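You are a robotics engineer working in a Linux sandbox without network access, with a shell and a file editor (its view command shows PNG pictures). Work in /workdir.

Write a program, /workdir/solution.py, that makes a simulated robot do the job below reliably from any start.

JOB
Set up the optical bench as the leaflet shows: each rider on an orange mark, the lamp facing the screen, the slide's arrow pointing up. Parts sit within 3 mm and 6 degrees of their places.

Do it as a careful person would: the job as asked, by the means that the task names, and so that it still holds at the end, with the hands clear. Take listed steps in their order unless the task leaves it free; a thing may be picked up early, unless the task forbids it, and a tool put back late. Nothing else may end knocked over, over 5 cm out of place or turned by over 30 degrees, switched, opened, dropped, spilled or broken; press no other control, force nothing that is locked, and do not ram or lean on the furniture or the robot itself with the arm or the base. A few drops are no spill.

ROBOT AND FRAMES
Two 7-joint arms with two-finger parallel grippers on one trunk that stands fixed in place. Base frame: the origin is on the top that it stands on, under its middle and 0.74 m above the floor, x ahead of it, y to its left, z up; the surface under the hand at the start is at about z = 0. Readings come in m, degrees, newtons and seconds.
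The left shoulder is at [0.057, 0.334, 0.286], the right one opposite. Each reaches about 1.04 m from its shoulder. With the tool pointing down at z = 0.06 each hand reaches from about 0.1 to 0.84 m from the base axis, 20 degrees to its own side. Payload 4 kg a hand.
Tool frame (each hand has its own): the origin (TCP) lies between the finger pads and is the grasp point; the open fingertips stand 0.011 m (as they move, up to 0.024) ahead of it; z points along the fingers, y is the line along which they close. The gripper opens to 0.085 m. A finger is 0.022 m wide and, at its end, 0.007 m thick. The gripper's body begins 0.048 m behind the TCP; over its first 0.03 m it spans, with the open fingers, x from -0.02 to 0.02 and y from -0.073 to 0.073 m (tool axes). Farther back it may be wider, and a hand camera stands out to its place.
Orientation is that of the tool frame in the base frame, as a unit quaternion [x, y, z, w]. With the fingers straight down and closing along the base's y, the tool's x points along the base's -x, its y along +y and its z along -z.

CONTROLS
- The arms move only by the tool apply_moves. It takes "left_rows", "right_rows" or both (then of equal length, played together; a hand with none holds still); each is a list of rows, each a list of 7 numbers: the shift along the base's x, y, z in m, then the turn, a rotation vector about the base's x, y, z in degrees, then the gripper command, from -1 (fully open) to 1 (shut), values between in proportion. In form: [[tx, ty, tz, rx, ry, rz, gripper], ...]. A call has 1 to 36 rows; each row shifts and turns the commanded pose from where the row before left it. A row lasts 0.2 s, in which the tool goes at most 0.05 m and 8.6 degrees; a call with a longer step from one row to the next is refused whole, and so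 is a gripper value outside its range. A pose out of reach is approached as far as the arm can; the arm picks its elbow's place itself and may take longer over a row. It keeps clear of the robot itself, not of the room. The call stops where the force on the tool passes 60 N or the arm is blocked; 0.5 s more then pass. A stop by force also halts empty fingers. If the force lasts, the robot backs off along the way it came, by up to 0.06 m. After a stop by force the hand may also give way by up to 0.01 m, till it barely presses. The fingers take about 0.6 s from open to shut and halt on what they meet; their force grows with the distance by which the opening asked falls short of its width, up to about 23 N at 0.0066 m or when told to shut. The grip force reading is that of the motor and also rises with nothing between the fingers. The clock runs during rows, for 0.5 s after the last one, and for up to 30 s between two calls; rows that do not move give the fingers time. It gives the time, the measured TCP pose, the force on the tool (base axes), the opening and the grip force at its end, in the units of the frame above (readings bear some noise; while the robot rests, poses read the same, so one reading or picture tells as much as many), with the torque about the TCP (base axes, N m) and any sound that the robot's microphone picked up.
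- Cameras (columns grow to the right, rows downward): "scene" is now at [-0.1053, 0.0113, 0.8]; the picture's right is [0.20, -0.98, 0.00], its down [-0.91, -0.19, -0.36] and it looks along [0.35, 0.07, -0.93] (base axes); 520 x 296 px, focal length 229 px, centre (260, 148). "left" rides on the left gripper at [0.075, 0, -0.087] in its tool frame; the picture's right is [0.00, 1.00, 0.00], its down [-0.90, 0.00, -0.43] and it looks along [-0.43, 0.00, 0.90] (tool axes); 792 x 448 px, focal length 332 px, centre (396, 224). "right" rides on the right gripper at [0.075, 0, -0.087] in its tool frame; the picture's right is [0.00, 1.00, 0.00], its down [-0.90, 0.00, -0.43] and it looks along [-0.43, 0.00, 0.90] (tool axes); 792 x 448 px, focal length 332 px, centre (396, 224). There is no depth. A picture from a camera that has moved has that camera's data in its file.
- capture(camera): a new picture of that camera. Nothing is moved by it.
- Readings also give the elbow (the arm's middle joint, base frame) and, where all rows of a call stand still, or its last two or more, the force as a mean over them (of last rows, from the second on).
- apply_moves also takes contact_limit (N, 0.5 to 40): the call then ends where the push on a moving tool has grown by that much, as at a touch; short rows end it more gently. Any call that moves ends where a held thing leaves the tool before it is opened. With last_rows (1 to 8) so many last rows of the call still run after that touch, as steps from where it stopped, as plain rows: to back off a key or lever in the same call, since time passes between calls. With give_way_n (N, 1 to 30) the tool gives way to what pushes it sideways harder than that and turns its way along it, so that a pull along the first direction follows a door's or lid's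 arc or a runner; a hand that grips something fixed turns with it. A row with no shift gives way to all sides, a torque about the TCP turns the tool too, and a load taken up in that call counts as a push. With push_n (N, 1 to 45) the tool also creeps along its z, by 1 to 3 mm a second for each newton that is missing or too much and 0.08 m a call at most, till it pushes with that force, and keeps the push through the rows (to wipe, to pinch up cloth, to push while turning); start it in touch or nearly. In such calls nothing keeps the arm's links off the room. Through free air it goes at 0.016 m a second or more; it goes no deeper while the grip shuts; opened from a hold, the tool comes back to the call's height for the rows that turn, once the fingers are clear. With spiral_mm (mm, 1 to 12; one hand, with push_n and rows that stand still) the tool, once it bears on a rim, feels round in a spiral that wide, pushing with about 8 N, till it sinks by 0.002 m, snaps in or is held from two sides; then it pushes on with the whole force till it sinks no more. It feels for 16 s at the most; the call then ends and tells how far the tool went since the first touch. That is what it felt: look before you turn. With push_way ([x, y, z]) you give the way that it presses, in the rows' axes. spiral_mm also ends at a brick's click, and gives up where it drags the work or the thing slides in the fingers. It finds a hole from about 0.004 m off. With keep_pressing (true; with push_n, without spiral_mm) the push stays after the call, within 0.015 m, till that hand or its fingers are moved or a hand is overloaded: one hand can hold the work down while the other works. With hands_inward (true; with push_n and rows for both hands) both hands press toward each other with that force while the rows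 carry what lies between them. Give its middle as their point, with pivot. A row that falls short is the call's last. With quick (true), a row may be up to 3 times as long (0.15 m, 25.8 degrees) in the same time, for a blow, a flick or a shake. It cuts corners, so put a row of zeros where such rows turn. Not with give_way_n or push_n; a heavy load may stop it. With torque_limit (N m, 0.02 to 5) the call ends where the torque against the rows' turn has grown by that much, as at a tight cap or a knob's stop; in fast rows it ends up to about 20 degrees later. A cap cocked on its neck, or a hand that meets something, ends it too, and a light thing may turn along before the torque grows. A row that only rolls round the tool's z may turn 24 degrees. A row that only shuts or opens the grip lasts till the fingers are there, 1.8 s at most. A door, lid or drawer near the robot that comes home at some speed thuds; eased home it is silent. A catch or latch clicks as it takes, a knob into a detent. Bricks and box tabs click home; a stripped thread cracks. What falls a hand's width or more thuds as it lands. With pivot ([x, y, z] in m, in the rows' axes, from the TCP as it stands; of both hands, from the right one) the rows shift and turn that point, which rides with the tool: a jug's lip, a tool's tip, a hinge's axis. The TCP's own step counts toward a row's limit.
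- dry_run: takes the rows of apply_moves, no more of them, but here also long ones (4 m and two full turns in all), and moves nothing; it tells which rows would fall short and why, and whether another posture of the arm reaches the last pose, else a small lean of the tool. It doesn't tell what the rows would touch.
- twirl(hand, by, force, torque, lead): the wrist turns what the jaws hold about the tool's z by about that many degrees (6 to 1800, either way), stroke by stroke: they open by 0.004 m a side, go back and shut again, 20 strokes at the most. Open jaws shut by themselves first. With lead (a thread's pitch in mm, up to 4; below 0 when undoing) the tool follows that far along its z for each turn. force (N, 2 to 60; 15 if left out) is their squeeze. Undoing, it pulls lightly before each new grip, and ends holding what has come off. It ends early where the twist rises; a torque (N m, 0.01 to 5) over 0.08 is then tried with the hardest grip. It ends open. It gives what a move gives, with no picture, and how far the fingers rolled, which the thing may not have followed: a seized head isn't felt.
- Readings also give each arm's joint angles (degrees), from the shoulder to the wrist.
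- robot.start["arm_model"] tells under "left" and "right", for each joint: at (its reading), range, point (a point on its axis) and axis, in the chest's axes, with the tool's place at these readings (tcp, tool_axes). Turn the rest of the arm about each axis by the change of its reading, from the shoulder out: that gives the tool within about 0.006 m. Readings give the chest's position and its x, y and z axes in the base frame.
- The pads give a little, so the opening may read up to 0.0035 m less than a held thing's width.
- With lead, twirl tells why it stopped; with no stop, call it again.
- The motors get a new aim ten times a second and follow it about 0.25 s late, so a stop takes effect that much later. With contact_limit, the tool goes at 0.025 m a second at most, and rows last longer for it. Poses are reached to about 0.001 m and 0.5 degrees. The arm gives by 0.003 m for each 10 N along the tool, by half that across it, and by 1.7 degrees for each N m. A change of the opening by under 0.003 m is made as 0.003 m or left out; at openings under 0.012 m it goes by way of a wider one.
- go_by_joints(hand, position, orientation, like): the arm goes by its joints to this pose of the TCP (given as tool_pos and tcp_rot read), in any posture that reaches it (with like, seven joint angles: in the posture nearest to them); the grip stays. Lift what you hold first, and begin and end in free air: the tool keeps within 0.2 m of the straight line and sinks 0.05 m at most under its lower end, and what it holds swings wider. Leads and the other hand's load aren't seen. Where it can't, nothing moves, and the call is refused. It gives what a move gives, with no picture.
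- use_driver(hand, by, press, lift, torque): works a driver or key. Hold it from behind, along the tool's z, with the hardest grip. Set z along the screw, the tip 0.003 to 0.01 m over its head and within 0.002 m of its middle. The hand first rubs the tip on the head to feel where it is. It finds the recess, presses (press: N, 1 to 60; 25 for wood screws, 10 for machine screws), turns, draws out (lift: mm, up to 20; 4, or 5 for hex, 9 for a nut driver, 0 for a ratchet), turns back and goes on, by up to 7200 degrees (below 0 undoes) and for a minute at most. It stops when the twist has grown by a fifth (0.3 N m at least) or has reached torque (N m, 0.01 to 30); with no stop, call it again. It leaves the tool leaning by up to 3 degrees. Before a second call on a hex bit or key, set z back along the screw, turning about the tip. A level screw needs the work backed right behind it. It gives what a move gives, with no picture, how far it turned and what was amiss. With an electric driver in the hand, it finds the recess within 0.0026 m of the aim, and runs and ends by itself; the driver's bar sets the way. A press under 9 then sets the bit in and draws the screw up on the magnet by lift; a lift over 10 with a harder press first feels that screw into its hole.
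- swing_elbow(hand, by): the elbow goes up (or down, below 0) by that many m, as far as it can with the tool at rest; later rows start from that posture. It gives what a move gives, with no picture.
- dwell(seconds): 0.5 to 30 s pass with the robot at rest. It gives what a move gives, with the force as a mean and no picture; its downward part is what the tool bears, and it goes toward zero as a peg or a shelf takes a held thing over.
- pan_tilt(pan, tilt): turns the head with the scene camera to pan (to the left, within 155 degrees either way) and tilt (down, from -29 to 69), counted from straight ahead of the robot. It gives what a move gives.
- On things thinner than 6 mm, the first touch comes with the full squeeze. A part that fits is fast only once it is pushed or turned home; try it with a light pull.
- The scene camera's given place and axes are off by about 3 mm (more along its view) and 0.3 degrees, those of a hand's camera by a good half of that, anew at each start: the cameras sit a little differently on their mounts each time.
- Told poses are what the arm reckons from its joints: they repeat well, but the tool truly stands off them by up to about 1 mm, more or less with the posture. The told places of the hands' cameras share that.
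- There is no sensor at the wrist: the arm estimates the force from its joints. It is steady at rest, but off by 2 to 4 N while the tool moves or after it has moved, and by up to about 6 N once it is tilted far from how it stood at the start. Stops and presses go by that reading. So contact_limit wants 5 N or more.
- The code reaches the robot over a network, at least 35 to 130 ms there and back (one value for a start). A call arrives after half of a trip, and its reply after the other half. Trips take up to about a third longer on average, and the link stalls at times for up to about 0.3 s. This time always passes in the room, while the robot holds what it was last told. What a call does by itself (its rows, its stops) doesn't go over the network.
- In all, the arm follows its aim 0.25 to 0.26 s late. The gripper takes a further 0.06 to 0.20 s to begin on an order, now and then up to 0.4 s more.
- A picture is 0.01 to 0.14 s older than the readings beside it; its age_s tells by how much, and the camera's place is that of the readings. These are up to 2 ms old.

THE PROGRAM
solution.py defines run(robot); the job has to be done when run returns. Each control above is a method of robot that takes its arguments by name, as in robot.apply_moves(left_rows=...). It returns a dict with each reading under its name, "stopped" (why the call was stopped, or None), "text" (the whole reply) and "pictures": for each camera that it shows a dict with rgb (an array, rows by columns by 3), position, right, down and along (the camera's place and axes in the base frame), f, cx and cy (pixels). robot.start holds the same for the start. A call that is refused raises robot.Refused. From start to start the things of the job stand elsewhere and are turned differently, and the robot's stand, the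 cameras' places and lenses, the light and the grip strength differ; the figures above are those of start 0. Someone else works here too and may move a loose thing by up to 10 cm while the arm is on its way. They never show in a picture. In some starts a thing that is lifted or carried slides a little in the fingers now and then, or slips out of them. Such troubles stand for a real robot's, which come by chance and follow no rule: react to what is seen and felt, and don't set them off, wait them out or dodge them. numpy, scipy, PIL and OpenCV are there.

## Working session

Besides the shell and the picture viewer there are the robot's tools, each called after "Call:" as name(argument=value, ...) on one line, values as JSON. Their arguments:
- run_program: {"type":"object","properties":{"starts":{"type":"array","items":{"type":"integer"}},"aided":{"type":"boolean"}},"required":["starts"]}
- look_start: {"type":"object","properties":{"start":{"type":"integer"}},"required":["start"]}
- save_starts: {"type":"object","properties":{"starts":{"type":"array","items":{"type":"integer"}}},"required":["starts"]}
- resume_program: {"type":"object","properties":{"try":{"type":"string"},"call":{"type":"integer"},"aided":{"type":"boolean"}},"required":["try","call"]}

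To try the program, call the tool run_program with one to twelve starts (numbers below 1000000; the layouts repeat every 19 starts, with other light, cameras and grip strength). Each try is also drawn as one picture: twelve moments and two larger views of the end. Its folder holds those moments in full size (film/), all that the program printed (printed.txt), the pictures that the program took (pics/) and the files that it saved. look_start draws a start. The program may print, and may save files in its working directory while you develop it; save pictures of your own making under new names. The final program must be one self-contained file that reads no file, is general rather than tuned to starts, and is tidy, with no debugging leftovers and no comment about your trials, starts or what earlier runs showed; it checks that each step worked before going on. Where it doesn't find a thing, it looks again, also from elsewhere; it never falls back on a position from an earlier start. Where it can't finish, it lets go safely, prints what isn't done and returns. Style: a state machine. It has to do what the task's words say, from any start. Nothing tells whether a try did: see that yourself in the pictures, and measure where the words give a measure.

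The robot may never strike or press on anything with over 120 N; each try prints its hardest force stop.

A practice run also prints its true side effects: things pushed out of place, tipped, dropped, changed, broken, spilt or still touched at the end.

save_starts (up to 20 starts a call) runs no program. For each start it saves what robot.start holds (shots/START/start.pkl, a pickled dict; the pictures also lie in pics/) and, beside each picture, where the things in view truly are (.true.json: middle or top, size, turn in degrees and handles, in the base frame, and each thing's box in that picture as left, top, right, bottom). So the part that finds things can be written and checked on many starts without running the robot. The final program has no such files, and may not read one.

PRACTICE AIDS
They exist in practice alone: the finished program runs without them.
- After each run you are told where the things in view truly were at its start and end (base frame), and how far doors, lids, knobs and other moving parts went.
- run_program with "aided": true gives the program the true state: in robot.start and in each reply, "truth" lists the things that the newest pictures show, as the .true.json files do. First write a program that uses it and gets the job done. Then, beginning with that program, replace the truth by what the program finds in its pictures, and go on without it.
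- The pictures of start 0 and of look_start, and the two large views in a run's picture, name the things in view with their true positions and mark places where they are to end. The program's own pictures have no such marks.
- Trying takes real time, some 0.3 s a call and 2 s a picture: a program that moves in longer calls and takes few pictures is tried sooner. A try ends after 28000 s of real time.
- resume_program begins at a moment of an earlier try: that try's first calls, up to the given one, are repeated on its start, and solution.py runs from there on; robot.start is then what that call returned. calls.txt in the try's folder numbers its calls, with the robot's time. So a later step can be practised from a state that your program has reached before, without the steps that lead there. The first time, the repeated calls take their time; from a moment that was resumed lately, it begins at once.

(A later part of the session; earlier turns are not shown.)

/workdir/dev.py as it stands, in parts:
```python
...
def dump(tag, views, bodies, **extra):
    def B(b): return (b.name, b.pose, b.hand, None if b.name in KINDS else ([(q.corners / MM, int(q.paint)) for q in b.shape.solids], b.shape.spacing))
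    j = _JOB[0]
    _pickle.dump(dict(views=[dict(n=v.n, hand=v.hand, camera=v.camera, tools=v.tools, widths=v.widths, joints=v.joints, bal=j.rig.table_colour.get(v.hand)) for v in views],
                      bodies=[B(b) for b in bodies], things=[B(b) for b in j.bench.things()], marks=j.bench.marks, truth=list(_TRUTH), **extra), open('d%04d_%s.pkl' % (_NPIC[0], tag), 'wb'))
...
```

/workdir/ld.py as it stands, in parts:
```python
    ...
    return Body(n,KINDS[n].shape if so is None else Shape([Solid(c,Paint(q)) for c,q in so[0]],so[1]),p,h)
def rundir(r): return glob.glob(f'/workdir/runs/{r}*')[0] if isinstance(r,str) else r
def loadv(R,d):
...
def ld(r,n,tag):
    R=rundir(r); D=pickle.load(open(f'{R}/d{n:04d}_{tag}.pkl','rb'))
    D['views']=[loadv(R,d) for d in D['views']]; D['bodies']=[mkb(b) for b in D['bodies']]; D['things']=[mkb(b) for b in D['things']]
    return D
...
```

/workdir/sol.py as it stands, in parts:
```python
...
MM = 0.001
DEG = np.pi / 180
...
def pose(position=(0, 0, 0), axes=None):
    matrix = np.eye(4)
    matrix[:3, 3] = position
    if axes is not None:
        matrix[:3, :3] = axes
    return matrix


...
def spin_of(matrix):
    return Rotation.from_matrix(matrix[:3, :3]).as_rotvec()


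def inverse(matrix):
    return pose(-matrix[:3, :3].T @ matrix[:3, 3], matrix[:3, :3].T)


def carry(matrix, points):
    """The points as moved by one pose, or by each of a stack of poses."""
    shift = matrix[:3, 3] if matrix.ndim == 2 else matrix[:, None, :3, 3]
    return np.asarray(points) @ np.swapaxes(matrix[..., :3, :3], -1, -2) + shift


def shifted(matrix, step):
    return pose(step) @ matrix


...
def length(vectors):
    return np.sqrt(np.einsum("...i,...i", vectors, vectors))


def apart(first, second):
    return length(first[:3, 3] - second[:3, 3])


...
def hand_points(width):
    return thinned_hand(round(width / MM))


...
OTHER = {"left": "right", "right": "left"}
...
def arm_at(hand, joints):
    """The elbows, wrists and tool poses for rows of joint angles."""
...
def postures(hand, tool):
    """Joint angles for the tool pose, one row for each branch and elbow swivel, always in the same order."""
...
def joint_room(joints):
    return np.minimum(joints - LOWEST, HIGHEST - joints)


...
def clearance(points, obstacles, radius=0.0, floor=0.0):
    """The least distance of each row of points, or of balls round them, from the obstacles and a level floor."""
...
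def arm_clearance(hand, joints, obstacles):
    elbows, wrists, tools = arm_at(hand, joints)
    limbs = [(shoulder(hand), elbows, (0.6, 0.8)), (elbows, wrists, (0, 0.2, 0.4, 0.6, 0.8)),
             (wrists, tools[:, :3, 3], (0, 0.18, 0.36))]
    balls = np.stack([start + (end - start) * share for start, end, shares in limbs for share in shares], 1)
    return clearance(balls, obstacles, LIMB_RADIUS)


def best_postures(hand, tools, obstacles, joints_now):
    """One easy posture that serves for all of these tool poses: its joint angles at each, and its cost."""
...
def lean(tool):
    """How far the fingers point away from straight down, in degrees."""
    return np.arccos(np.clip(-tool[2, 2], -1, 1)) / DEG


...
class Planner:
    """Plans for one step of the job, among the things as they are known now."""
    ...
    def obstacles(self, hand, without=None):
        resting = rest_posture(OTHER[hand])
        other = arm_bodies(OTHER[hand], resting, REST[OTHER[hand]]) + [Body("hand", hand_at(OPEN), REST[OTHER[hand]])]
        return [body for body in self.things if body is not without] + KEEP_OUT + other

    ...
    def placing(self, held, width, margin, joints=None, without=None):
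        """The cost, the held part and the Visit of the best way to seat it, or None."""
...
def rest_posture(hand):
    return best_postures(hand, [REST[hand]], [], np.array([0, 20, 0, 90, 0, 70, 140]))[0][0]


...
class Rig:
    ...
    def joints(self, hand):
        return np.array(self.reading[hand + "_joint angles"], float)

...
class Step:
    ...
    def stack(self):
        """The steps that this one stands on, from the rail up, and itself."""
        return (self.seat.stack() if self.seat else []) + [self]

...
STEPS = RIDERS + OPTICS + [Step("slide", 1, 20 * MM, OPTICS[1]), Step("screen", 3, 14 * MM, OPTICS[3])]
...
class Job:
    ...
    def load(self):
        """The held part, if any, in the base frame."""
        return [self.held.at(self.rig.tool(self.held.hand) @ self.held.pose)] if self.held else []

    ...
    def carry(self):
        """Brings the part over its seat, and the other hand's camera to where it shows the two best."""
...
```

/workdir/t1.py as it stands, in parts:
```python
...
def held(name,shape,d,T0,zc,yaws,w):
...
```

```bash
cd /workdir && cat > t25.py <<'E'
from ld import *
np.set_printoptions(precision=1, suppress=True, linewidth=200)
def show(T): return 'p=%s r=%s lean %.0f' % (np.round(T[:3, 3] / MM, 1), np.round(Rotation.from_matrix(T[:3, :3]).as_euler('xyz', degrees=True), 1), lean(T))
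run,n,stepi=sys.argv[1],int(sys.argv[2]),int(sys.argv[3])
D=ld(run,n,'follow'); held=D['bodies'][1]; things=D['things']
rail=[t for t in things if t.name=='rail'][0]
step=STEPS[stepi]
goal=rail.pose@pose((D['marks'][step.mark],0,sum(b.rise for b in step.stack())))
hand=held.hand
tool=D['views'][-1].tools[hand]
J=postures(hand,tool); J=J[joint_room(J).min(1)>5]
print('now',show(tool)); 
out=[]
for j in J[::max(1,len(J)//4)]:
    P=Planner(things,goal,{hand:j,OTHER[hand]:rest_posture(OTHER[hand])},[])
    plan=P.placing(held,float(sys.argv[4])*MM,3*MM)
    if plan is None: print(None); continue
    v=plan[2]; print(j,'->',show(v.raised),v.joints[-1],'wrist',arm_at(hand,v.joints[-1])[1][0]*1000,'elbow',arm_at(hand,v.joints[-1])[0][0]*1000,'armclear %.0f'%(1000*arm_clearance(hand,v.joints[-1],P.obstacles(hand))[0]), 'handclear %.0f'%(1000*clearance(carry(v.raised,hand_points(0.04)),P.obstacles(hand))))
    out.append((v.raised.tolist(),v.joints[-1].tolist()))
pickle.dump(out,open('goals.pkl','wb'))
for t in things:
    if t.name in('leaflet','wall','clutter'): print(t.name,(carry(t.pose,t.shape.corners).min(0)*1000),(carry(t.pose,t.shape.corners).max(0)*1000))
E
python t25.py 014_start1 223 4 56; python t25.py 014_start1 184 4 40; for s in 6 18; do echo == $s; cut -c1-150 runs/014_start$s/log.txt | grep -v "TRIM\|RELEASE\|CHOOSE\|loose\|stack\|follow\|RECOVER\|INSERT\|CHECK\|SEARCH" | sed -e 's/ at mark /@/' | awk '{k=$2 $3 $4; if(k!=p || $2!="REFUSED")print; p=k}' | grep -B3 -A1 "REFUSED\|no free" | cut -c1-110 | head -50; done
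```

```text
== 6
 1113    width 56.0
 1113 CARRY lens@3 call 281
 1113 HAND_OVER lens@3 call 281
 1211    REFUSED go_by_joints it found no way there; nothing moved
 1214    SETBACK no free way for the right arm
 1214 CARRY lens@3 call 282
 1214 HAND_OVER lens@3 call 282
 1312    REFUSED go_by_joints it found no way there; nothing moved
 1320    SETBACK no free way for the right arm
 1320 CARRY lens@3 call 284
 1320 SET_DOWN lens@3 call 284
 1321    REFUSED go_by_joints it found no way there; nothing moved
 1325    SETBACK no free way for the right arm
 1325 CARRY lens@3 call 285
 1325 SET_DOWN lens@3 call 285
 1327    REFUSED go_by_joints it found no way there; nothing moved
 1330    SETBACK no free way for the right arm
 1330 CARRY lens@3 call 286
 1330 SET_DOWN lens@3 call 286
 1332    REFUSED go_by_joints it found no way there; nothing moved
 1335    SETBACK no free way for the right arm
 1335 CARRY lens@3 call 287
 1335 SET_DOWN lens@3 call 287
 1337    REFUSED go_by_joints it found no way there; nothing moved
 1358    STOPPED 293 apply_moves stopped in row 27 (right hand): the force on the tool changed by as much as w
--
 1457 GRASP lens@3 call 321
 1471    width 54.0
 1471 CARRY lens@3 call 327
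 1473    REFUSED go_by_joints it found no way there; nothing moved
 1482    SETBACK no free way for the left arm
 1482 CARRY lens@3 call 328
 1482    REFUSED go_by_joints it found no way there; nothing moved
 1484    SETBACK no free way for the left arm
 1484 CARRY lens@3 call 328
 1485    REFUSED go_by_joints it found no way there; nothing moved
 1487    SETBACK no free way for the left arm
 1487 CARRY lens@3 call 328
 1488    REFUSED go_by_joints it found no way there; nothing moved
 1490    SETBACK no free way for the left arm
 1490 CARRY lens@3 call 328
 1490    REFUSED go_by_joints it found no way there; nothing moved
 1492    SETBACK no free way for the left arm
 1492 CARRY lens@3 call 328
 1493    REFUSED go_by_joints it found no way there; nothing moved
 1494    SETBACK no free way for the left arm
 1494 CARRY lens@3 call 328
== 18
 1990 GRASP lens@3 call 281
 2002    width 54.0
 2002 CARRY lens@3 call 287
 2015    REFUSED go_by_joints it found no way there; nothing moved
 2020    SETBACK no free way for the right arm
 2020 CARRY lens@3 call 289
 2021    REFUSED go_by_joints it found no way there; nothing moved
 2022    SETBACK no free way for the right arm
 2022 CARRY lens@3 call 289
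 2022    REFUSED go_by_joints it found no way there; nothing moved
 2024    SETBACK no free way for the right arm
 2024 CARRY lens@3 call 289
 2024    REFUSED go_by_joints it found no way there; nothing moved
 2026    SETBACK no free way for the right arm
 2026 CARRY lens@3 call 289
 2026    REFUSED go_by_joints it found no way there; nothing moved
 2027    SETBACK no free way for the right arm
 2027 CARRY lens@3 call 289
 2028    REFUSED go_by_joints it found no way there; nothing moved
 2029    SETBACK no free way for the right arm
 2029 CARRY lens@3 call 289
 2029 SET_DOWN lens@3 call 289
 2031    REFUSED go_by_joints it found no way there; nothing moved
 2034    SETBACK no free way for the right arm
 2034 CARRY lens@3 call 290
 2034 SET_DOWN lens@3 call 290
 2038    REFUSED go_by_joints it found no way there; nothing moved
 2041    SETBACK no free way for the right arm
 2041 CARRY lens@3 call 291
 2041 SET_DOWN lens@3 call 291
 2046    REFUSED go_by_joints it found no way there; nothing moved
 2048    SETBACK no free way for the right arm
 2048 CARRY lens@3 call 292
--
 2185 ALIGN lens@3 call 333
 2209    visit right w 16 open 36 lean 15 cost 0.4 margin 3.0 p=[ 457.5 -341.8   59.5] r=[-179.7   14.8  -59.8
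 2209 APPROACH clip@4 call 348
 2212    SETBACK no free way for the left arm
 2212 SURVEY clip@4 call 348Traceback (most recent call last):
  File "/workdir/t25.py", line 5, in <module>
    D=ld(run,n,'follow'); held=D['bodies'][1]; things=D['things']
  File "/workdir/ld.py", line 15, in ld
    R=rundir(r); D=pickle.load(open(f'{R}/d{n:04d}_{tag}.pkl','rb'))
                               ~~~~^^^^^^^^^^^^^^^^^^^^^^^^^^^^^^^^
FileNotFoundError: [Errno 2] No such file or directory: '/workdir/runs/014_start18/d0223_follow.pkl'
Traceback (most recent call last):
  File "/workdir/t25.py", line 5, in <module>
    D=ld(run,n,'follow'); held=D['bodies'][1]; things=D['things']
  File "/workdir/ld.py", line 15, in ld
    R=rundir(r); D=pickle.load(open(f'{R}/d{n:04d}_{tag}.pkl','rb'))
                               ~~~~^^^^^^^^^^^^^^^^^^^^^^^^^^^^^^^^
FileNotFoundError: [Errno 2] No such file or directory: '/workdir/runs/014_start18/d0184_follow.pkl'
```

```bash
cd /workdir && sed -i "s#def rundir(r): return glob.glob(f'/workdir/runs/{r}\*')\[0\]#def rundir(r): return sorted(glob.glob(f'/workdir/runs/{r}*'))[0]#" ld.py && python t25.py 014_start1 223 4 56; python t25.py 014_start1 184 4 40; cat build.py
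```

```text
now p=[ 283.  -123.6  131.5] r=[179.3 -46.4 136.2] lean 46
[  51.2   62.7   74.4  118.   -60.4  110.  -166. ] -> p=[388.9 199.5 189.5] r=[179.8  29.7 132.1] lean 30 [74.1 61.4 13.3 34.6 15.4 97.  66. ] wrist [285.5 312.6 458.5] elbow [161.2  25.4 487.4] armclear 38 handclear 167
[-38.8  79.6 -92.1 118.   37.9  64.   68.1] -> p=[388.9 199.5 189.5] r=[179.8  29.7 132.1] lean 30 [70.7 61.1 -0.  34.6 26.2 98.4 62.1] wrist [285.5 312.6 458.5] elbow [182.   17.5 489.6] armclear 38 handclear 167
[ -36.7   62.7  -74.4  118.  -162.   -53.1  -88.2] -> p=[388.9 199.5 189.5] r=[179.8  29.7 132.1] lean 30 [  70.7   61.1   -0.    34.6 -153.8  -98.4 -117.9] wrist [285.5 312.6 458.5] elbow [182.   17.5 489.6] armclear 38 handclear 167
[141.5 -71.1  96.4 118.   28.9  57.7  79. ] -> p=[388.9 199.5 189.5] r=[179.8  29.7 132.1] lean 30 [74.1 61.4 13.3 34.6 15.4 97.  66. ] wrist [285.5 312.6 458.5] elbow [161.2  25.4 487.4] armclear 38 handclear 167
[ 141.5  -71.1   96.4  118.  -151.1  -57.7 -101. ] -> p=[388.9 199.5 189.5] r=[179.8  29.7 132.1] lean 30 [  70.7   61.1   -0.    34.6 -153.8  -98.4 -117.9] wrist [285.5 312.6 458.5] elbow [182.   17.5 489.6] armclear 38 handclear 167
leaflet [ 523. -215.    0.] [718. 205. 265.]
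clutter [244. 547.   0.] [424. 679.  70.]
clutter [ 559. -641.    0.] [ 697. -542.  530.]
wall [  752. -1000.     0.] [1200. 1000. 1200.]
wall [-1000. -1200.     0.] [1000. -696. 1200.]
now p=[259.3 -63.5 142. ] r=[178.3 -14.7 146.5] lean 15
[ 22.3  73.  -95.2  87.1  58.9 100.4 100.6] -> p=[401.3 226.5 183.2] r=[-104.7   -3.7 -152.1] lean 75 [-50.4  48.3 -16.1 141.2  99.5 -62.   92.5] wrist [265.9 493.5 261.7] elbow [260.1 572.2 565.9] armclear 87 handclear 135
[  97.1   73.    95.2   87.1  -65.   108.3 -152.9] -> p=[401.3 226.5 183.2] r=[-104.7   -3.7 -152.1] lean 75 [-26.5  48.3  16.1 141.2 -80.4  85.6 -83.4] wrist [265.9 493.5 261.7] elbow [341.3 470.  565.9] armclear 178 handclear 135
[  97.1   66.    85.5   87.1  121.4 -100.1   22.5] -> p=[401.3 226.5 183.2] r=[-104.7   -3.7 -152.1] lean 75 [-26.5  48.3  16.1 141.2  99.6 -85.6  96.6] wrist [265.9 493.5 261.7] elbow [341.3 470.  565.9] armclear 178 handclear 135
[ -82.9  -66.   -94.5   87.1  -58.6  100.1 -157.5] -> p=[401.3 226.5 183.2] r=[-104.7   -3.7 -152.1] lean 75 [-50.4  48.3 -16.1 141.2 -80.5  62.  -87.5] wrist [265.9 493.5 261.7] elbow [260.1 572.2 565.9] armclear 87 handclear 135
[ -84.2  -59.1 -104.9   87.1  128.3  -92.4   17.2] -> p=[401.3 226.5 183.2] r=[-104.7   -3.7 -152.1] lean 75 [-50.4  48.3 -16.1 141.2  99.5 -62.   92.5] wrist [265.9 493.5 261.7] elbow [260.1 572.2 565.9] armclear 87 handclear 135
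leaflet [ 523. -218.    0.] [718. 202. 265.]
clutter [244. 547.   0.] [424. 679.  70.]
clutter [ 559. -641.    0.] [ 697. -542.  530.]
wall [  752. -1000.     0.] [1200. 1000. 1200.]
wall [-1000. -1200.     0.] [1000. -696. 1200.]
import glob,sys
src=''.join(open(f).read() for f in sorted(glob.glob('/workdir/src/*.py')))
open('/workdir/sol.py','w').write(src)
if len(sys.argv)>1:
    extra=''.join('\n\n'+open(f).read() for f in sys.argv[1:] if f!='final')
    open('/workdir/solution.py','w').write(src+extra)
```

```bash
cd /workdir && python - <<'E'
import pickle
g=pickle.load(open('goals.pkl','rb'))
open('exp1.py','w').write('''
G=%r
def run(robot):
    np.set_printoptions(precision=1, suppress=True, linewidth=200)
    r=robot.dwell(seconds=0.5); hand='left'
    def rd(r): return pose(r[hand+'_tool_pos'], Rotation.from_quat(r[hand+'_tcp_rot']).as_matrix()), np.array(r[hand+'_joint angles'])
    T0,J0=rd(r); print('now',T0[:3,3]*1000,J0,'other',r['right_joint angles'])
    def go(T,like,tag):
        try:
            k={} if like is None else dict(like=list(map(float,like)))
            r=robot.go_by_joints(hand=hand,position=T[:3,3].tolist(),orientation=Rotation.from_matrix(T[:3,:3]).as_quat().tolist(),**k)
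            print(tag,'OK',None if like is None else np.array(like),'->',rd(r)[1],r['stopped'],r['text'][:0]); return True
        except robot.Refused as e:
            print(tag,'refused',None if like is None else np.array(like),str(e)[:150]); return False
    goal=np.array(G[0][0])
    d=goal[:3,3]-T0[:3,3]; w=spin_of(goal@inverse(T0))/DEG
    print(robot.dry_run(left_rows=[[*d.tolist(),*w.tolist(),1]])['text'][:500])
    for dy,dz,like in [(0,0,G[0][1]),(0,0,G[1][1]),(0,0,G[2][1]),(0,0,None),(0,.05,1),(0,.1,1),(-.03,0,1),(-.06,0,1),(-.1,0,1)]:
        T=shifted(goal,(0,dy,dz))
        if like==1:
            like=best_postures(hand,[T],[],J0)[0]
            if like is None: print(dy,dz,'no posture'); continue
            like=like[0]
        if go(T,like,(dy,dz)):
            go(T0,J0,'back')
''' % (g,))
E
python build.py exp1.py
```

```text
(no output)
```

Call:
resume_program(try="014_start1", call=186)

```text
start 1: the program ran to its end; ended at 573 s after 9 calls; force stops 0; side effects: op lamp is still touched; picture: runs/015_start1/film.png
truly, at the start (base frame, m): optical rail middle [0.266, 0.083, 0.021], turned -138.0 degrees; rider middle [0.225, 0.42, 0.047], turned -92.0 degrees; rider middle [0.222, 0.33, 0.047], turned -92.0 degrees; rider middle [0.31, 0.418, 0.047], turned -92.0 degrees; rider middle [0.307, 0.328, 0.047], turned -92.0 degrees; ray lamp middle [0.25, -0.029, 0.014], turned 146.0 degrees; slide frame middle [0.487, -0.393, 0.039], turned -79.0 degrees; mounted lens middle [0.297, -0.413, 0.015], turned -89.0 degrees; screen clip middle [0.308, -0.24, 0.032], turned -90.0 degrees; arrow slide middle [0.4, 0.428, 0.047], turned -92.0 degrees; white screen middle [0.397, 0.325, 0.057], turned -92.0 degrees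; optics leaflet middle [0.618, -0.005, 0.133], turned -91.0 degrees; optics board middle [0.368, -0.285, 0.011], turned -90.0 degrees; rider board middle [0.308, 0.373, 0.017], turned -92.0 degrees
truly, at the end (base frame, m): optical rail middle [0.266, 0.083, 0.021], turned -138.0 degrees; rider middle [0.14, -0.032, 0.051], turned 42.0 degrees; rider middle [0.337, 0.147, 0.051], turned -138.0 degrees; rider middle [0.394, 0.198, 0.051], turned -138.0 degrees; rider middle [0.252, 0.07, 0.051], turned -138.0 degrees; ray lamp middle [0.396, 0.261, 0.394], turned -160.0 degrees; slide frame middle [0.487, -0.393, 0.039], turned -79.0 degrees; mounted lens middle [0.297, -0.413, 0.015], turned -89.0 degrees; screen clip middle [0.308, -0.24, 0.032], turned -90.0 degrees; arrow slide middle [0.4, 0.428, 0.047], turned -92.0 degrees; white screen middle [0.397, 0.325, 0.057], turned -92.0 degrees; rider board middle [0.308, 0.373, 0.017], turned -92.0 degrees
now [387.9 240.7 432. ] [  5.3 -29.8 -15.2 123.3  12.5  37.1 145.3] other [-49.5, -19.9, 0.2, 104.8, 0.2, 95.0, -130.3]
left hand would fall short: row 1 (row 1: joint 4, 6 at its end (1 is at the shoulder); short by 0.075 m and 24.0 degrees; another posture of the arm reaches the last pose)
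(0, 0) refused [-50.4  48.3 -16.1 141.2  99.5 -62.   92.5] it found no way there; nothing moved
(0, 0) refused [-26.5  48.3  16.1 141.2 -80.4  85.6 -83.4] it found no way there; nothing moved
(0, 0) refused [-26.5  48.3  16.1 141.2  99.6 -85.6  96.6] it found no way there; nothing moved
(0, 0) OK None -> [ 92.3 -87.  103.8 143.1  41.9   7.9 145.4] None 
back OK [  5.3 -29.8 -15.2 123.3  12.5  37.1 145.3] -> [  9.5 -29.4 -13.1 123.4  16.   37.6 141.7] None 
(0, 0.05) refused [-38.5  36.2  -0.  141.2 102.2 -75.9  83.5] it found no way there; nothing moved
(0, 0.1) refused [-38.5  25.6  -0.  139.5 104.9 -78.7  71.3] it found no way there; nothing moved
-0.03 0 no posture
-0.06 0 no posture
-0.1 0 no posture
```

```bash
cd /workdir && python - <<'E'
import pickle
g=pickle.load(open('goals.pkl','rb'))
open('exp1.py','w').write('''
G=%r
def run(robot):
    np.set_printoptions(precision=1, suppress=True, linewidth=200)
    r=robot.dwell(seconds=0.5); hand='left'
    def rd(r): return pose(r[hand+'_tool_pos'], Rotation.from_quat(r[hand+'_tcp_rot']).as_matrix()), np.array(r[hand+'_joint angles'])
    T0,J0=rd(r); S=[r]
    def go(T,like,tag):
        try:
            k={} if like is None else dict(like=list(map(float,like)))
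            r=S[0]=robot.go_by_joints(hand=hand,position=T[:3,3].tolist(),orientation=Rotation.from_matrix(T[:3,:3]).as_quat().tolist(),**k)
            print(tag,'OK',np.round(T[:3,3]*1000),np.array(like),'->',rd(r)[1],r['stopped']); return True
        except robot.Refused as e:
            print(tag,'refused',np.round(T[:3,3]*1000),np.array(like),str(e)[:150]); return False
    goal=np.array(G[0][0]); J1=np.array(G[0][1])
    for s in np.arange(1,9)/8:
        j=J0+(J1-J0)*s; T=arm_at(hand,j)[2][0]
        if not go(T,j,s):
            Tn=rd(S[0])[0]; d=T[:3,3]-Tn[:3,3]; w=spin_of(T@inverse(Tn))/DEG
            print('   dry',robot.dry_run(left_rows=[[*d.tolist(),*w.tolist(),1]])['text'][:300])
            n=int(max(length(d)/0.02,length(w)/6))+1
            S[0]=robot.apply_moves(left_rows=[[*(d/n).tolist(),*(w/n).tolist(),1]]*n); print('   rows ->',rd(S[0])[1],'off %%.1f'%%(1000*apart(rd(S[0])[0],T)),S[0]['stopped'])
''' % (g,))
E
python build.py exp1.py
```

```text
(no output)
```

Call:
resume_program(try="014_start1", call=186)

```text
start 1: the program ran to its end; ended at 572 s after 9 calls; force stops 0; side effects: op lamp is still touched; picture: runs/016_start1/film.png
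truly, at the start (base frame, m): optical rail middle [0.266, 0.083, 0.021], turned -138.0 degrees; rider middle [0.225, 0.42, 0.047], turned -92.0 degrees; rider middle [0.222, 0.33, 0.047], turned -92.0 degrees; rider middle [0.31, 0.418, 0.047], turned -92.0 degrees; rider middle [0.307, 0.328, 0.047], turned -92.0 degrees; ray lamp middle [0.25, -0.029, 0.014], turned 146.0 degrees; slide frame middle [0.487, -0.393, 0.039], turned -79.0 degrees; mounted lens middle [0.297, -0.413, 0.015], turned -89.0 degrees; screen clip middle [0.308, -0.24, 0.032], turned -90.0 degrees; arrow slide middle [0.4, 0.428, 0.047], turned -92.0 degrees; white screen middle [0.397, 0.325, 0.057], turned -92.0 degrees; optics leaflet middle [0.618, -0.005, 0.133], turned -91.0 degrees; optics board middle [0.368, -0.285, 0.011], turned -90.0 degrees; rider board middle [0.308, 0.373, 0.017], turned -92.0 degrees
truly, at the end (base frame, m): optical rail middle [0.266, 0.083, 0.021], turned -138.0 degrees; rider middle [0.14, -0.032, 0.051], turned 42.0 degrees; rider middle [0.337, 0.147, 0.051], turned -138.0 degrees; rider middle [0.394, 0.198, 0.051], turned -138.0 degrees; rider middle [0.252, 0.07, 0.051], turned -138.0 degrees; ray lamp middle [0.392, 0.197, 0.154], turned -135.0 degrees; slide frame middle [0.487, -0.393, 0.039], turned -79.0 degrees; mounted lens middle [0.297, -0.413, 0.015], turned -89.0 degrees; screen clip middle [0.308, -0.24, 0.032], turned -90.0 degrees; white screen middle [0.397, 0.325, 0.057], turned -92.0 degrees; rider board middle [0.308, 0.373, 0.017], turned -92.0 degrees; optics leaflet middle [0.618, -0.005, 0.133], turned -91.0 degrees
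0.125 OK [458. 281. 407.] [ -1.7 -20.  -15.3 125.5  23.4  24.7 138.7] -> [ -3.8 -19.8 -16.3 125.1  21.4  24.2 141.2] None
0.25 OK [508. 312. 366.] [ -8.6 -10.3 -15.4 127.8  34.2  12.3 132.1] -> [-10.3  -9.9 -16.7 127.3  33.5  12.2 133.2] None
0.375 OK [538. 330. 310.] [-15.6  -0.5 -15.5 130.   45.1  -0.1 125.5] -> [-16.6  -0.1 -16.3 129.6  39.9  -0.2 131. ] None
0.5 OK [544. 333. 247.] [-22.6   9.3 -15.6 132.2  56.  -12.4 118.9] -> [-21.3   9.6 -14.2 131.9  55.5 -12.7 119.6] None
0.625 OK [528. 319. 190.] [-29.5  19.  -15.8 134.5  66.9 -24.8 112.3] -> [-30.3  19.6 -16.4 133.9  67.4 -24.5 111.9] None
0.75 OK [492. 290. 154.] [-36.5  28.8 -15.9 136.7  77.7 -37.2 105.7] -> [-36.4  29.  -15.6 136.1  78.5 -37.1 104.8] None
0.875 OK [447. 255. 150.] [-43.5  38.5 -16.  139.   88.6 -49.6  99.1] -> [-44.   38.7 -16.7 138.6  88.8 -48.9  98.7] None
1.0 OK [401. 226. 183.] [-50.4  48.3 -16.1 141.2  99.5 -62.   92.5] -> [-51.7  48.9 -17.5 140.7  99.9 -60.7  91.9] None
```

```bash
cd /workdir && cat > lg.sh <<'E'
#!/bin/sh
# lg.sh RUN FROM_TIME TO_TIME [width]
awk -v a=$2 -v b=$3 '$1>=a && $1<=b' runs/$1/log.txt | grep -v "TRIM\|RELEASE\|RECOVER\|SEARCH" | sed -e 's/ at mark /@/; s/stopped in row/row/; s/; the commanded pose.*F / F /' | awk '{k=$2 $3 $4; if(k!=p || $2!="REFUSED")print; p=k}' | cut -c1-${4:-150}
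E
chmod +x lg.sh; grep -n "SETBACK\|STOPPED" runs/014_start2/log.txt runs/014_start6/log.txt runs/014_start18/log.txt | grep -v "no free" | cut -c1-150; ./lg.sh 014_start1 800 860 190
```

```text
runs/014_start2/log.txt:223:  790    STOPPED 319 apply_moves stopped in row 7 (left hand): the held thing left the tool; the commanded pose is now the
runs/014_start2/log.txt:224:  790    SETBACK the left hand stopped short: stopped in row 7 (left hand): the held thing left the tool; the commanded po
runs/014_start2/log.txt:230:  814    SETBACK the screen isn't seen in the fingers
runs/014_start2/log.txt:238:  844    SETBACK the screen isn't seen in the fingers
runs/014_start2/log.txt:244:  859    SETBACK the screen isn't seen in the fingers
runs/014_start6/log.txt:49:  229    SETBACK the seat of the rider isn't seen
runs/014_start6/log.txt:129:  458    STOPPED 178 apply_moves stopped in row 8 (right hand): the held thing left the tool; the commanded pose is now th
runs/014_start6/log.txt:130:  458    SETBACK the right hand stopped short: stopped in row 8 (right hand): the held thing left the tool; the commanded 
runs/014_start6/log.txt:136:  477    SETBACK the lamp isn't seen in the fingers
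runs/014_start6/log.txt:250: 1358    STOPPED 293 apply_moves stopped in row 27 (right hand): the force on the tool changed by as much as was asked; th
runs/014_start6/log.txt:316: 1518    STOPPED 332 apply_moves stopped in row 25 (left hand): the force on the tool changed by as much as was asked; the
runs/014_start18/log.txt:145:  512    STOPPED 206 apply_moves stopped in row 9 (left hand): the held thing left the tool; the commanded pose is now th
runs/014_start18/log.txt:146:  512    SETBACK the left hand stopped short: stopped in row 9 (left hand): the held thing left the tool; the commanded p
runs/014_start18/log.txt:269: 2067    STOPPED 295 apply_moves stopped in row 26 (right hand): the force on the tool changed by as much as was asked; t
  804    follow [266] lamp right sup 0.31 match 0.51 shown 94 moved [-23.3   5.4  13.3] 16.6 [lamp err [-34.7  -4.5   0.4] yaw -1.2 tilt 95.0/77]
  804    width 56.4
  804 CARRY lamp@1 call 266
  804 HAND_OVER lamp@1 call 266
  859    follow [270, 271] lamp right sup 0.28 match 0.60 shown 204 moved [ 16.5  -1.2 -21.2] 14.9 [lamp err [ 4.  -4.2 -8.3] yaw 1.5 tilt 6.9/10]
  859    SETBACK the lamp has shifted in the fingers
```

```bash
cd /workdir && ./lg.sh 014_start6 430 600 170; echo; ./lg.sh 014_start2 760 960 170; echo; ./lg.sh 014_start18 490 620 170; ./lg.sh 014_start1 770 804 170; python sh.py 014_start1 260:f 266:f 271:f
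```

```text
  434    follow [161, 162] rider left sup 0.71 match 0.52 shown 155 moved [ 0.1  0.  -0.1] 0.4 [rider err [ 0.6 -1.6 -0.6] yaw 0.0 tilt 0.4/0]
  434    stack [161, 162] rel p=[ 0.6 -0.1  0.4] r=[-0.   0.2 -0.1] doubt 0.24 rail s0.76/0.78 rider s0.65/0.79 [rail err [-0.5 -1.5  0.1] yaw 0.1 tilt 0.0/0] [rider err 
  438 CHECK rider@4 call 165
  440    stack [166, 167] rel p=[0.9 0.2 0.1] r=[ 0.1 -0.1 -0. ] doubt 0.25 rail s0.89/0.98 rider s0.79/0.95 [rail err [-0.5 -1.3 -0. ] yaw 0.1 tilt 0.0/0] [rider err [ 0
  440 CHOOSE  call 167
  441    visit right w 40 open 60 lean 15 cost 0.3 margin 3.0 p=[ 387.9 -329.8   83.8] r=[-179.7   15.4  -90.1] obs
  441 APPROACH lamp@1 call 167
  448    follow [171] lamp None sup 0.87 match 0.70 shown 132 moved [ 0.5 -0.5 -0.3] 0.4 [lamp err [ 0.5  0.6 -0.3] yaw 0.2 tilt 0.6/0]
  450    follow [171, 173] lamp None sup 0.91 match 0.69 shown 262 moved [ 0.1  0.2 -0.2] 0.3 [lamp err [ 0.6  0.8 -0.4] yaw 0.0 tilt 0.9/0]
  450 GRASP lamp@1 call 173
  458    STOPPED 178 apply_moves row 8 (right hand): the held thing left the tool F [1.6, -0.6, -2.1] [-0.7, -0.1, -1.0]
  458    SETBACK the right hand stopped short: row 8 (right hand): the held thing left the tool; the commanded pose is now the measured one
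  458 CARRY lamp@1 call 178
  475    visit right w 40 open 60 lean 15 cost 0.2 margin 3.0 p=[ 211.9 -101.7  130.5] r=[180.   15.   62.1] obs
  475 ALIGN lamp@1 call 183
  477    follow [184, 185] lamp right sup 0.00 match 0.00 shown 5 moved [-13.1  -2.4 -48.3] 10.0 [lamp err [-172.8  214.1  161.3] yaw -38.9 tilt 9.9/64]
  477    SETBACK the lamp isn't seen in the fingers
  477 CARRY lamp@1 call 185
  477 SURVEY lamp@1 call 185
  547    stock True seated [0, 1, 2, 3] missing [] marks [-169.7  -94.7   20.3  170.1] ['leaflet', 'clutter', 'clutter', 'clutter', 'board', 'board', 'wall', 'wall']
  547      loose lamp p=[ 379.1 -293.3   36.1] r=[ -0.4  63.7 -78.3]
  547      loose frame p=[ 257.9 -329.4   26.5] r=[ 0.3 -0.1 89.8]
  547      loose lens p=[ 415.3 -487.1    9.3] r=[ 174.7  -86.8 -152. ]
  547      loose clip p=[ 257.6 -240.    26.7] r=[ -0.3  -0.3 -90.1]
  547      loose screen p=[365.6 325.5  21.2] r=[ -0.1   0.6 180. ]
  547      loose slide p=[366.5 429.2  22.6] r=[ 1.4 -0.8  0.1]
  547 CHOOSE  call 203
  549    visit right w 40 open 60 lean 53 cost 0.6 margin 3.0 p=[ 383.9 -339.5   64.2] r=[-160.1   50.   -89.8] 
  549 APPROACH lamp@1 call 203
  561    follow [206] lamp None sup 0.75 match 0.80 shown 132 moved [ 0.5 -0.4 -0.5] 0.5 [lamp err [ 0.6  0.5 -0.2] yaw 0.4 tilt 64.1/64]
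  564    follow [206, 208] lamp None sup 0.75 match 0.60 shown 295 moved [ 0.2  0.4 -0.1] 0.2 [lamp err [ 0.9  0.9 -0.3] yaw 0.0 tilt 64.1/64]
  564 GRASP lamp@1 call 208
  575    follow [214] lamp right sup 0.64 match -0.06 shown 127 moved [7.1 0.8 0.6] 5.3 [lamp err [ 0.  -1.4  1.2] yaw 1.9 tilt 60.1/58]
  575    width 39.2
  575 CARRY lamp@1 call 214
  599    visit right w 40 open 60 lean 34 cost 0.6 margin 3.0 p=[ 212.1 -112.9  131.4] r=[-146.7   -8.7   56.3] obs
  599 ALIGN lamp@1 call 219

  766    follow [303, 304] slide left sup 0.91 match 0.01 shown 75 moved [-0.8  0.2  1. ] 0.2 [slide err [-1.1  0.8 -1.6] yaw 0.2 tilt 0.3/0]
  767    stack [303, 304] rel p=[0.6 0.4 0.2] r=[-0.1  0.1  0. ] doubt 0.37 rail s0.82/0.94 rider s0.85/0.86 frame s0.78/0.84 slide s0.94/0.77 [frame err [ 0.2  0.4 -0.7]
  773 CHECK slide@2 call 307
  775    stack [308, 309] rel p=[0.8 0.5 0.6] r=[-0.1 -0.4  0.3] doubt 0.47 rail s0.79/0.90 rider s0.85/0.92 frame s0.89/0.94 slide s0.95/0.61 [frame err [ 0.3  0.2 -0.7]
  775 CHOOSE  call 309
  776    visit left w 3 open 23 lean 0 cost 0.2 margin 3.0 p=[395.5 296.6  89.8] r=[179.9  -0.1  89.1] obs
  776 APPROACH screen@4 call 309
  781    follow [312] screen None sup 0.99 match 0.12 shown 149 moved [-0.4 -0.5  0. ] 0.1 [screen err [ 1.2  0.2 -0.7] yaw -0.0 tilt 0.2/0]
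  783    follow [312, 314] screen None sup 0.99 match 0.11 shown 270 moved [-0.1 -0.4  0. ] 0.1 [screen err [ 1.1 -0.2 -0.6] yaw -0.0 tilt 0.2/0]
  783 GRASP screen@4 call 314
  790    STOPPED 319 apply_moves row 7 (left hand): the held thing left the tool F [-0.5, 0.1, 0.5] [1.6, -0.4, -1.0]
  790    SETBACK the left hand stopped short: row 7 (left hand): the held thing left the tool; the commanded pose is now the measured one
  790 CARRY screen@4 call 319
  811    visit left w 3 open 23 lean 0 cost 0.2 margin 3.0 p=[ 231.7 -165.7  157.7] r=[-180.     0.    -2.1] obs
  811 ALIGN screen@4 call 324
  814    follow [325, 326] screen left sup 0.49 match -0.28 shown 167 moved [-0.6  0.   0. ] 0.9 [screen err [-163.  -452.6  120. ] yaw 90.0 tilt 0.7/0]
  814    SETBACK the screen isn't seen in the fingers
  814 CARRY screen@4 call 326
  836    visit left w 3 open 23 lean 0 cost 0.0 margin 3.0 p=[ 231.7 -165.7  157.7] r=[-180.     0.    -2.1] obs
  836 ALIGN screen@4 call 330
  838    follow [331, 332] screen left sup 0.54 match -0.10 shown 246 moved [-4.8 -0.8 -1.2] 1.4 [screen err [-167.2 -451.7  121.2] yaw -89.6 tilt 1.6/0]
  838    stack [331, 332] rel p=[-1.7 -3.7 54.9] r=[ 1.8 -0.1  0.5] doubt 0.40 rail s0.72/0.95 rider s0.81/0.93 clip s0.94/0.82 screen s0.40/0.72 [clip err [ 0.2  0.4 -1.
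  844    follow [335, 336] screen left sup 0.48 match -0.21 shown 224 moved [-1.2 -0.1  0.6] 0.1 [screen err [-163.5 -453.9   87.4] yaw 89.8 tilt 0.2/0]
  844    SETBACK the screen isn't seen in the fingers
  846 CARRY screen@4 call 337
  856    visit left w 3 open 23 lean 2 cost 0.0 margin 3.0 p=[ 236.8 -166.6  155.4] r=[179.7   1.5  -2.4] obs
  856 ALIGN screen@4 call 339
  859    follow [340, 341] screen left sup 0.57 match -0.38 shown 184 moved [-1.8 -0.1 22.9] 0.4 [screen err [-165.  -453.6   97.6] yaw 89.9 tilt 0.1/0]
  859    SETBACK the screen isn't seen in the fingers
  859 CARRY screen@4 call 341
  859 SET_DOWN screen@4 call 341
  878 SURVEY screen@4 call 349
  937    stock True seated [0, 1, 2, 3, 4, 5, 6, 7, 8] missing [] marks [-170.7  -95.7   19.9  170.6] ['leaflet', 'clutter', 'clutter', 'board', 'board', 'wall', 'wall']
  937      loose screen p=[394.7 290.3  20.5] r=[ -0.8  -0.3 179. ]
  937 CHOOSE  call 365
  938    visit left w 3 open 23 lean 1 cost 0.7 margin 3.0 p=[395.1 289.3  88.9] r=[179.7   0.8 -91. ] 
  938 APPROACH screen@4 call 365
  948    follow [368] screen None sup 0.99 match 0.11 shown 147 moved [0.7 0.8 0.1] 0.3 [screen err [ 1.6  2.6 -1.4] yaw 0.7 tilt 0.8/0]
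  950    follow [368, 370] screen None sup 0.99 match -0.03 shown 294 moved [0.2 0.5 0.1] 0.1 [screen err [ 1.7  3.1 -1.3] yaw 0.8 tilt 0.7/0]
  950 GRASP screen@4 call 370

  490    stack [191, 192] rel p=[-0.3  0.1  0.8] r=[0.2 0.7 0.1] doubt 0.49 rail s0.94/0.89 rider s0.77/0.91 lamp s0.74/0.74 [rider err [ 0.4  0.  -1.5] yaw -0.3 tilt 0.1
  490 CHOOSE  call 192
  491    visit left w 16 open 36 lean 30 cost 0.6 margin 3.0 p=[ 363.  -152.5   65.2] r=[179.9  30.1 124.6] obs
  491 APPROACH frame@2 call 192
  503    follow [199] frame None sup 0.98 match 0.68 shown 94 moved [-0.4 -1.  -0.2] 0.1 [frame err [ 0.4 -1.2 -0.7] yaw -0.3 tilt 90.1/90]
  505    follow [199, 201] frame None sup 0.99 match 0.67 shown 196 moved [ 0.  -0.4 -0.1] 0.1 [frame err [ 0.4 -1.6 -0.8] yaw -0.4 tilt 90.2/90]
  505 GRASP frame@2 call 201
  512    STOPPED 206 apply_moves row 9 (left hand): the held thing left the tool F [-2.7, -2.0, 1.4] [-0.6, 0.3, -1.1]
  512    SETBACK the left hand stopped short: row 9 (left hand): the held thing left the tool; the commanded pose is now the measured one
  512 CARRY frame@2 call 206
  512 SURVEY frame@2 call 206
  579    stock True seated [0, 1, 2, 3, 4] missing [] marks [-170.1  -95.2   19.8  169.9] ['leaflet', 'clutter', 'clutter', 'board', 'board', 'wall', 'wall']
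  580      loose frame p=[ 419.2 -196.7    8.8] r=[ 175.7   88.5 -103.6]
  580      loose lens p=[ 308.8 -472.8    9.3] r=[ 177.2  -86.9 -166.9]
  580      loose clip p=[ 456.  -338.9   23.6] r=[ 0.2 -0.3 30.1]
  580      loose screen p=[352.3 279.2  20.9] r=[-0.2 -0.3 -6.4]
  580      loose slide p=[364.1 381.4  21.9] r=[-0.4  0.2 -6.2]
  580 CHOOSE  call 224
  771    stock True seated [0, 1, 2, 3] missing [] marks [-170.6  -95.6   19.7  170.1] ['leaflet', 'clutter', 'clutter', 'board', 'board', 'wall', 'wall']
  771      loose lamp p=[251.2 -98.3   9.4] r=[-76.8   0.2 -89.6]
  771      loose frame p=[ 487.4 -395.3   23.6] r=[  0.1   0.3 100.2]
  771      loose lens p=[ 322.7 -412.4   14.5] r=[ 84.8 -64.  -89. ]
  771      loose clip p=[ 308.9 -242.1   25.8] r=[-0.1  0.  89.9]
  771      loose screen p=[397.6 325.6  91.8] r=[179.9  -0.2 178.9]
  771      loose slide p=[400.7 429.   22.2] r=[ -0.1  -0.2 178.2]
  771 CHOOSE  call 255
  773    visit right w 56 open 76 lean 47 cost 0.4 margin 3.0 p=[ 300.8 -100.    25.1] r=[-179.7   46.8    0.6] 
  773 APPROACH lamp@1 call 255
  787    follow [258] lamp None sup 0.53 match 0.70 shown 178 moved [-11.   -0.1  -7.7] 2.8 [lamp err [-9.8 -1.3 -7.6] yaw -1.1 tilt 78.5/77]
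  791    follow [258, 260] lamp None sup 0.41 match 0.60 shown 292 moved [0.2 1.  0.1] 0.4 [lamp err [-9.6 -0.3 -7.5] yaw -0.7 tilt 78.4/77]
  791 GRASP lamp@1 call 260
  804    follow [266] lamp right sup 0.31 match 0.51 shown 94 moved [-23.3   5.4  13.3] 16.6 [lamp err [-34.7  -4.5   0.4] yaw -1.2 tilt 95.0/77]
  804    width 56.4
  804 CARRY lamp@1 call 266
  804 HAND_OVER lamp@1 call 266
```

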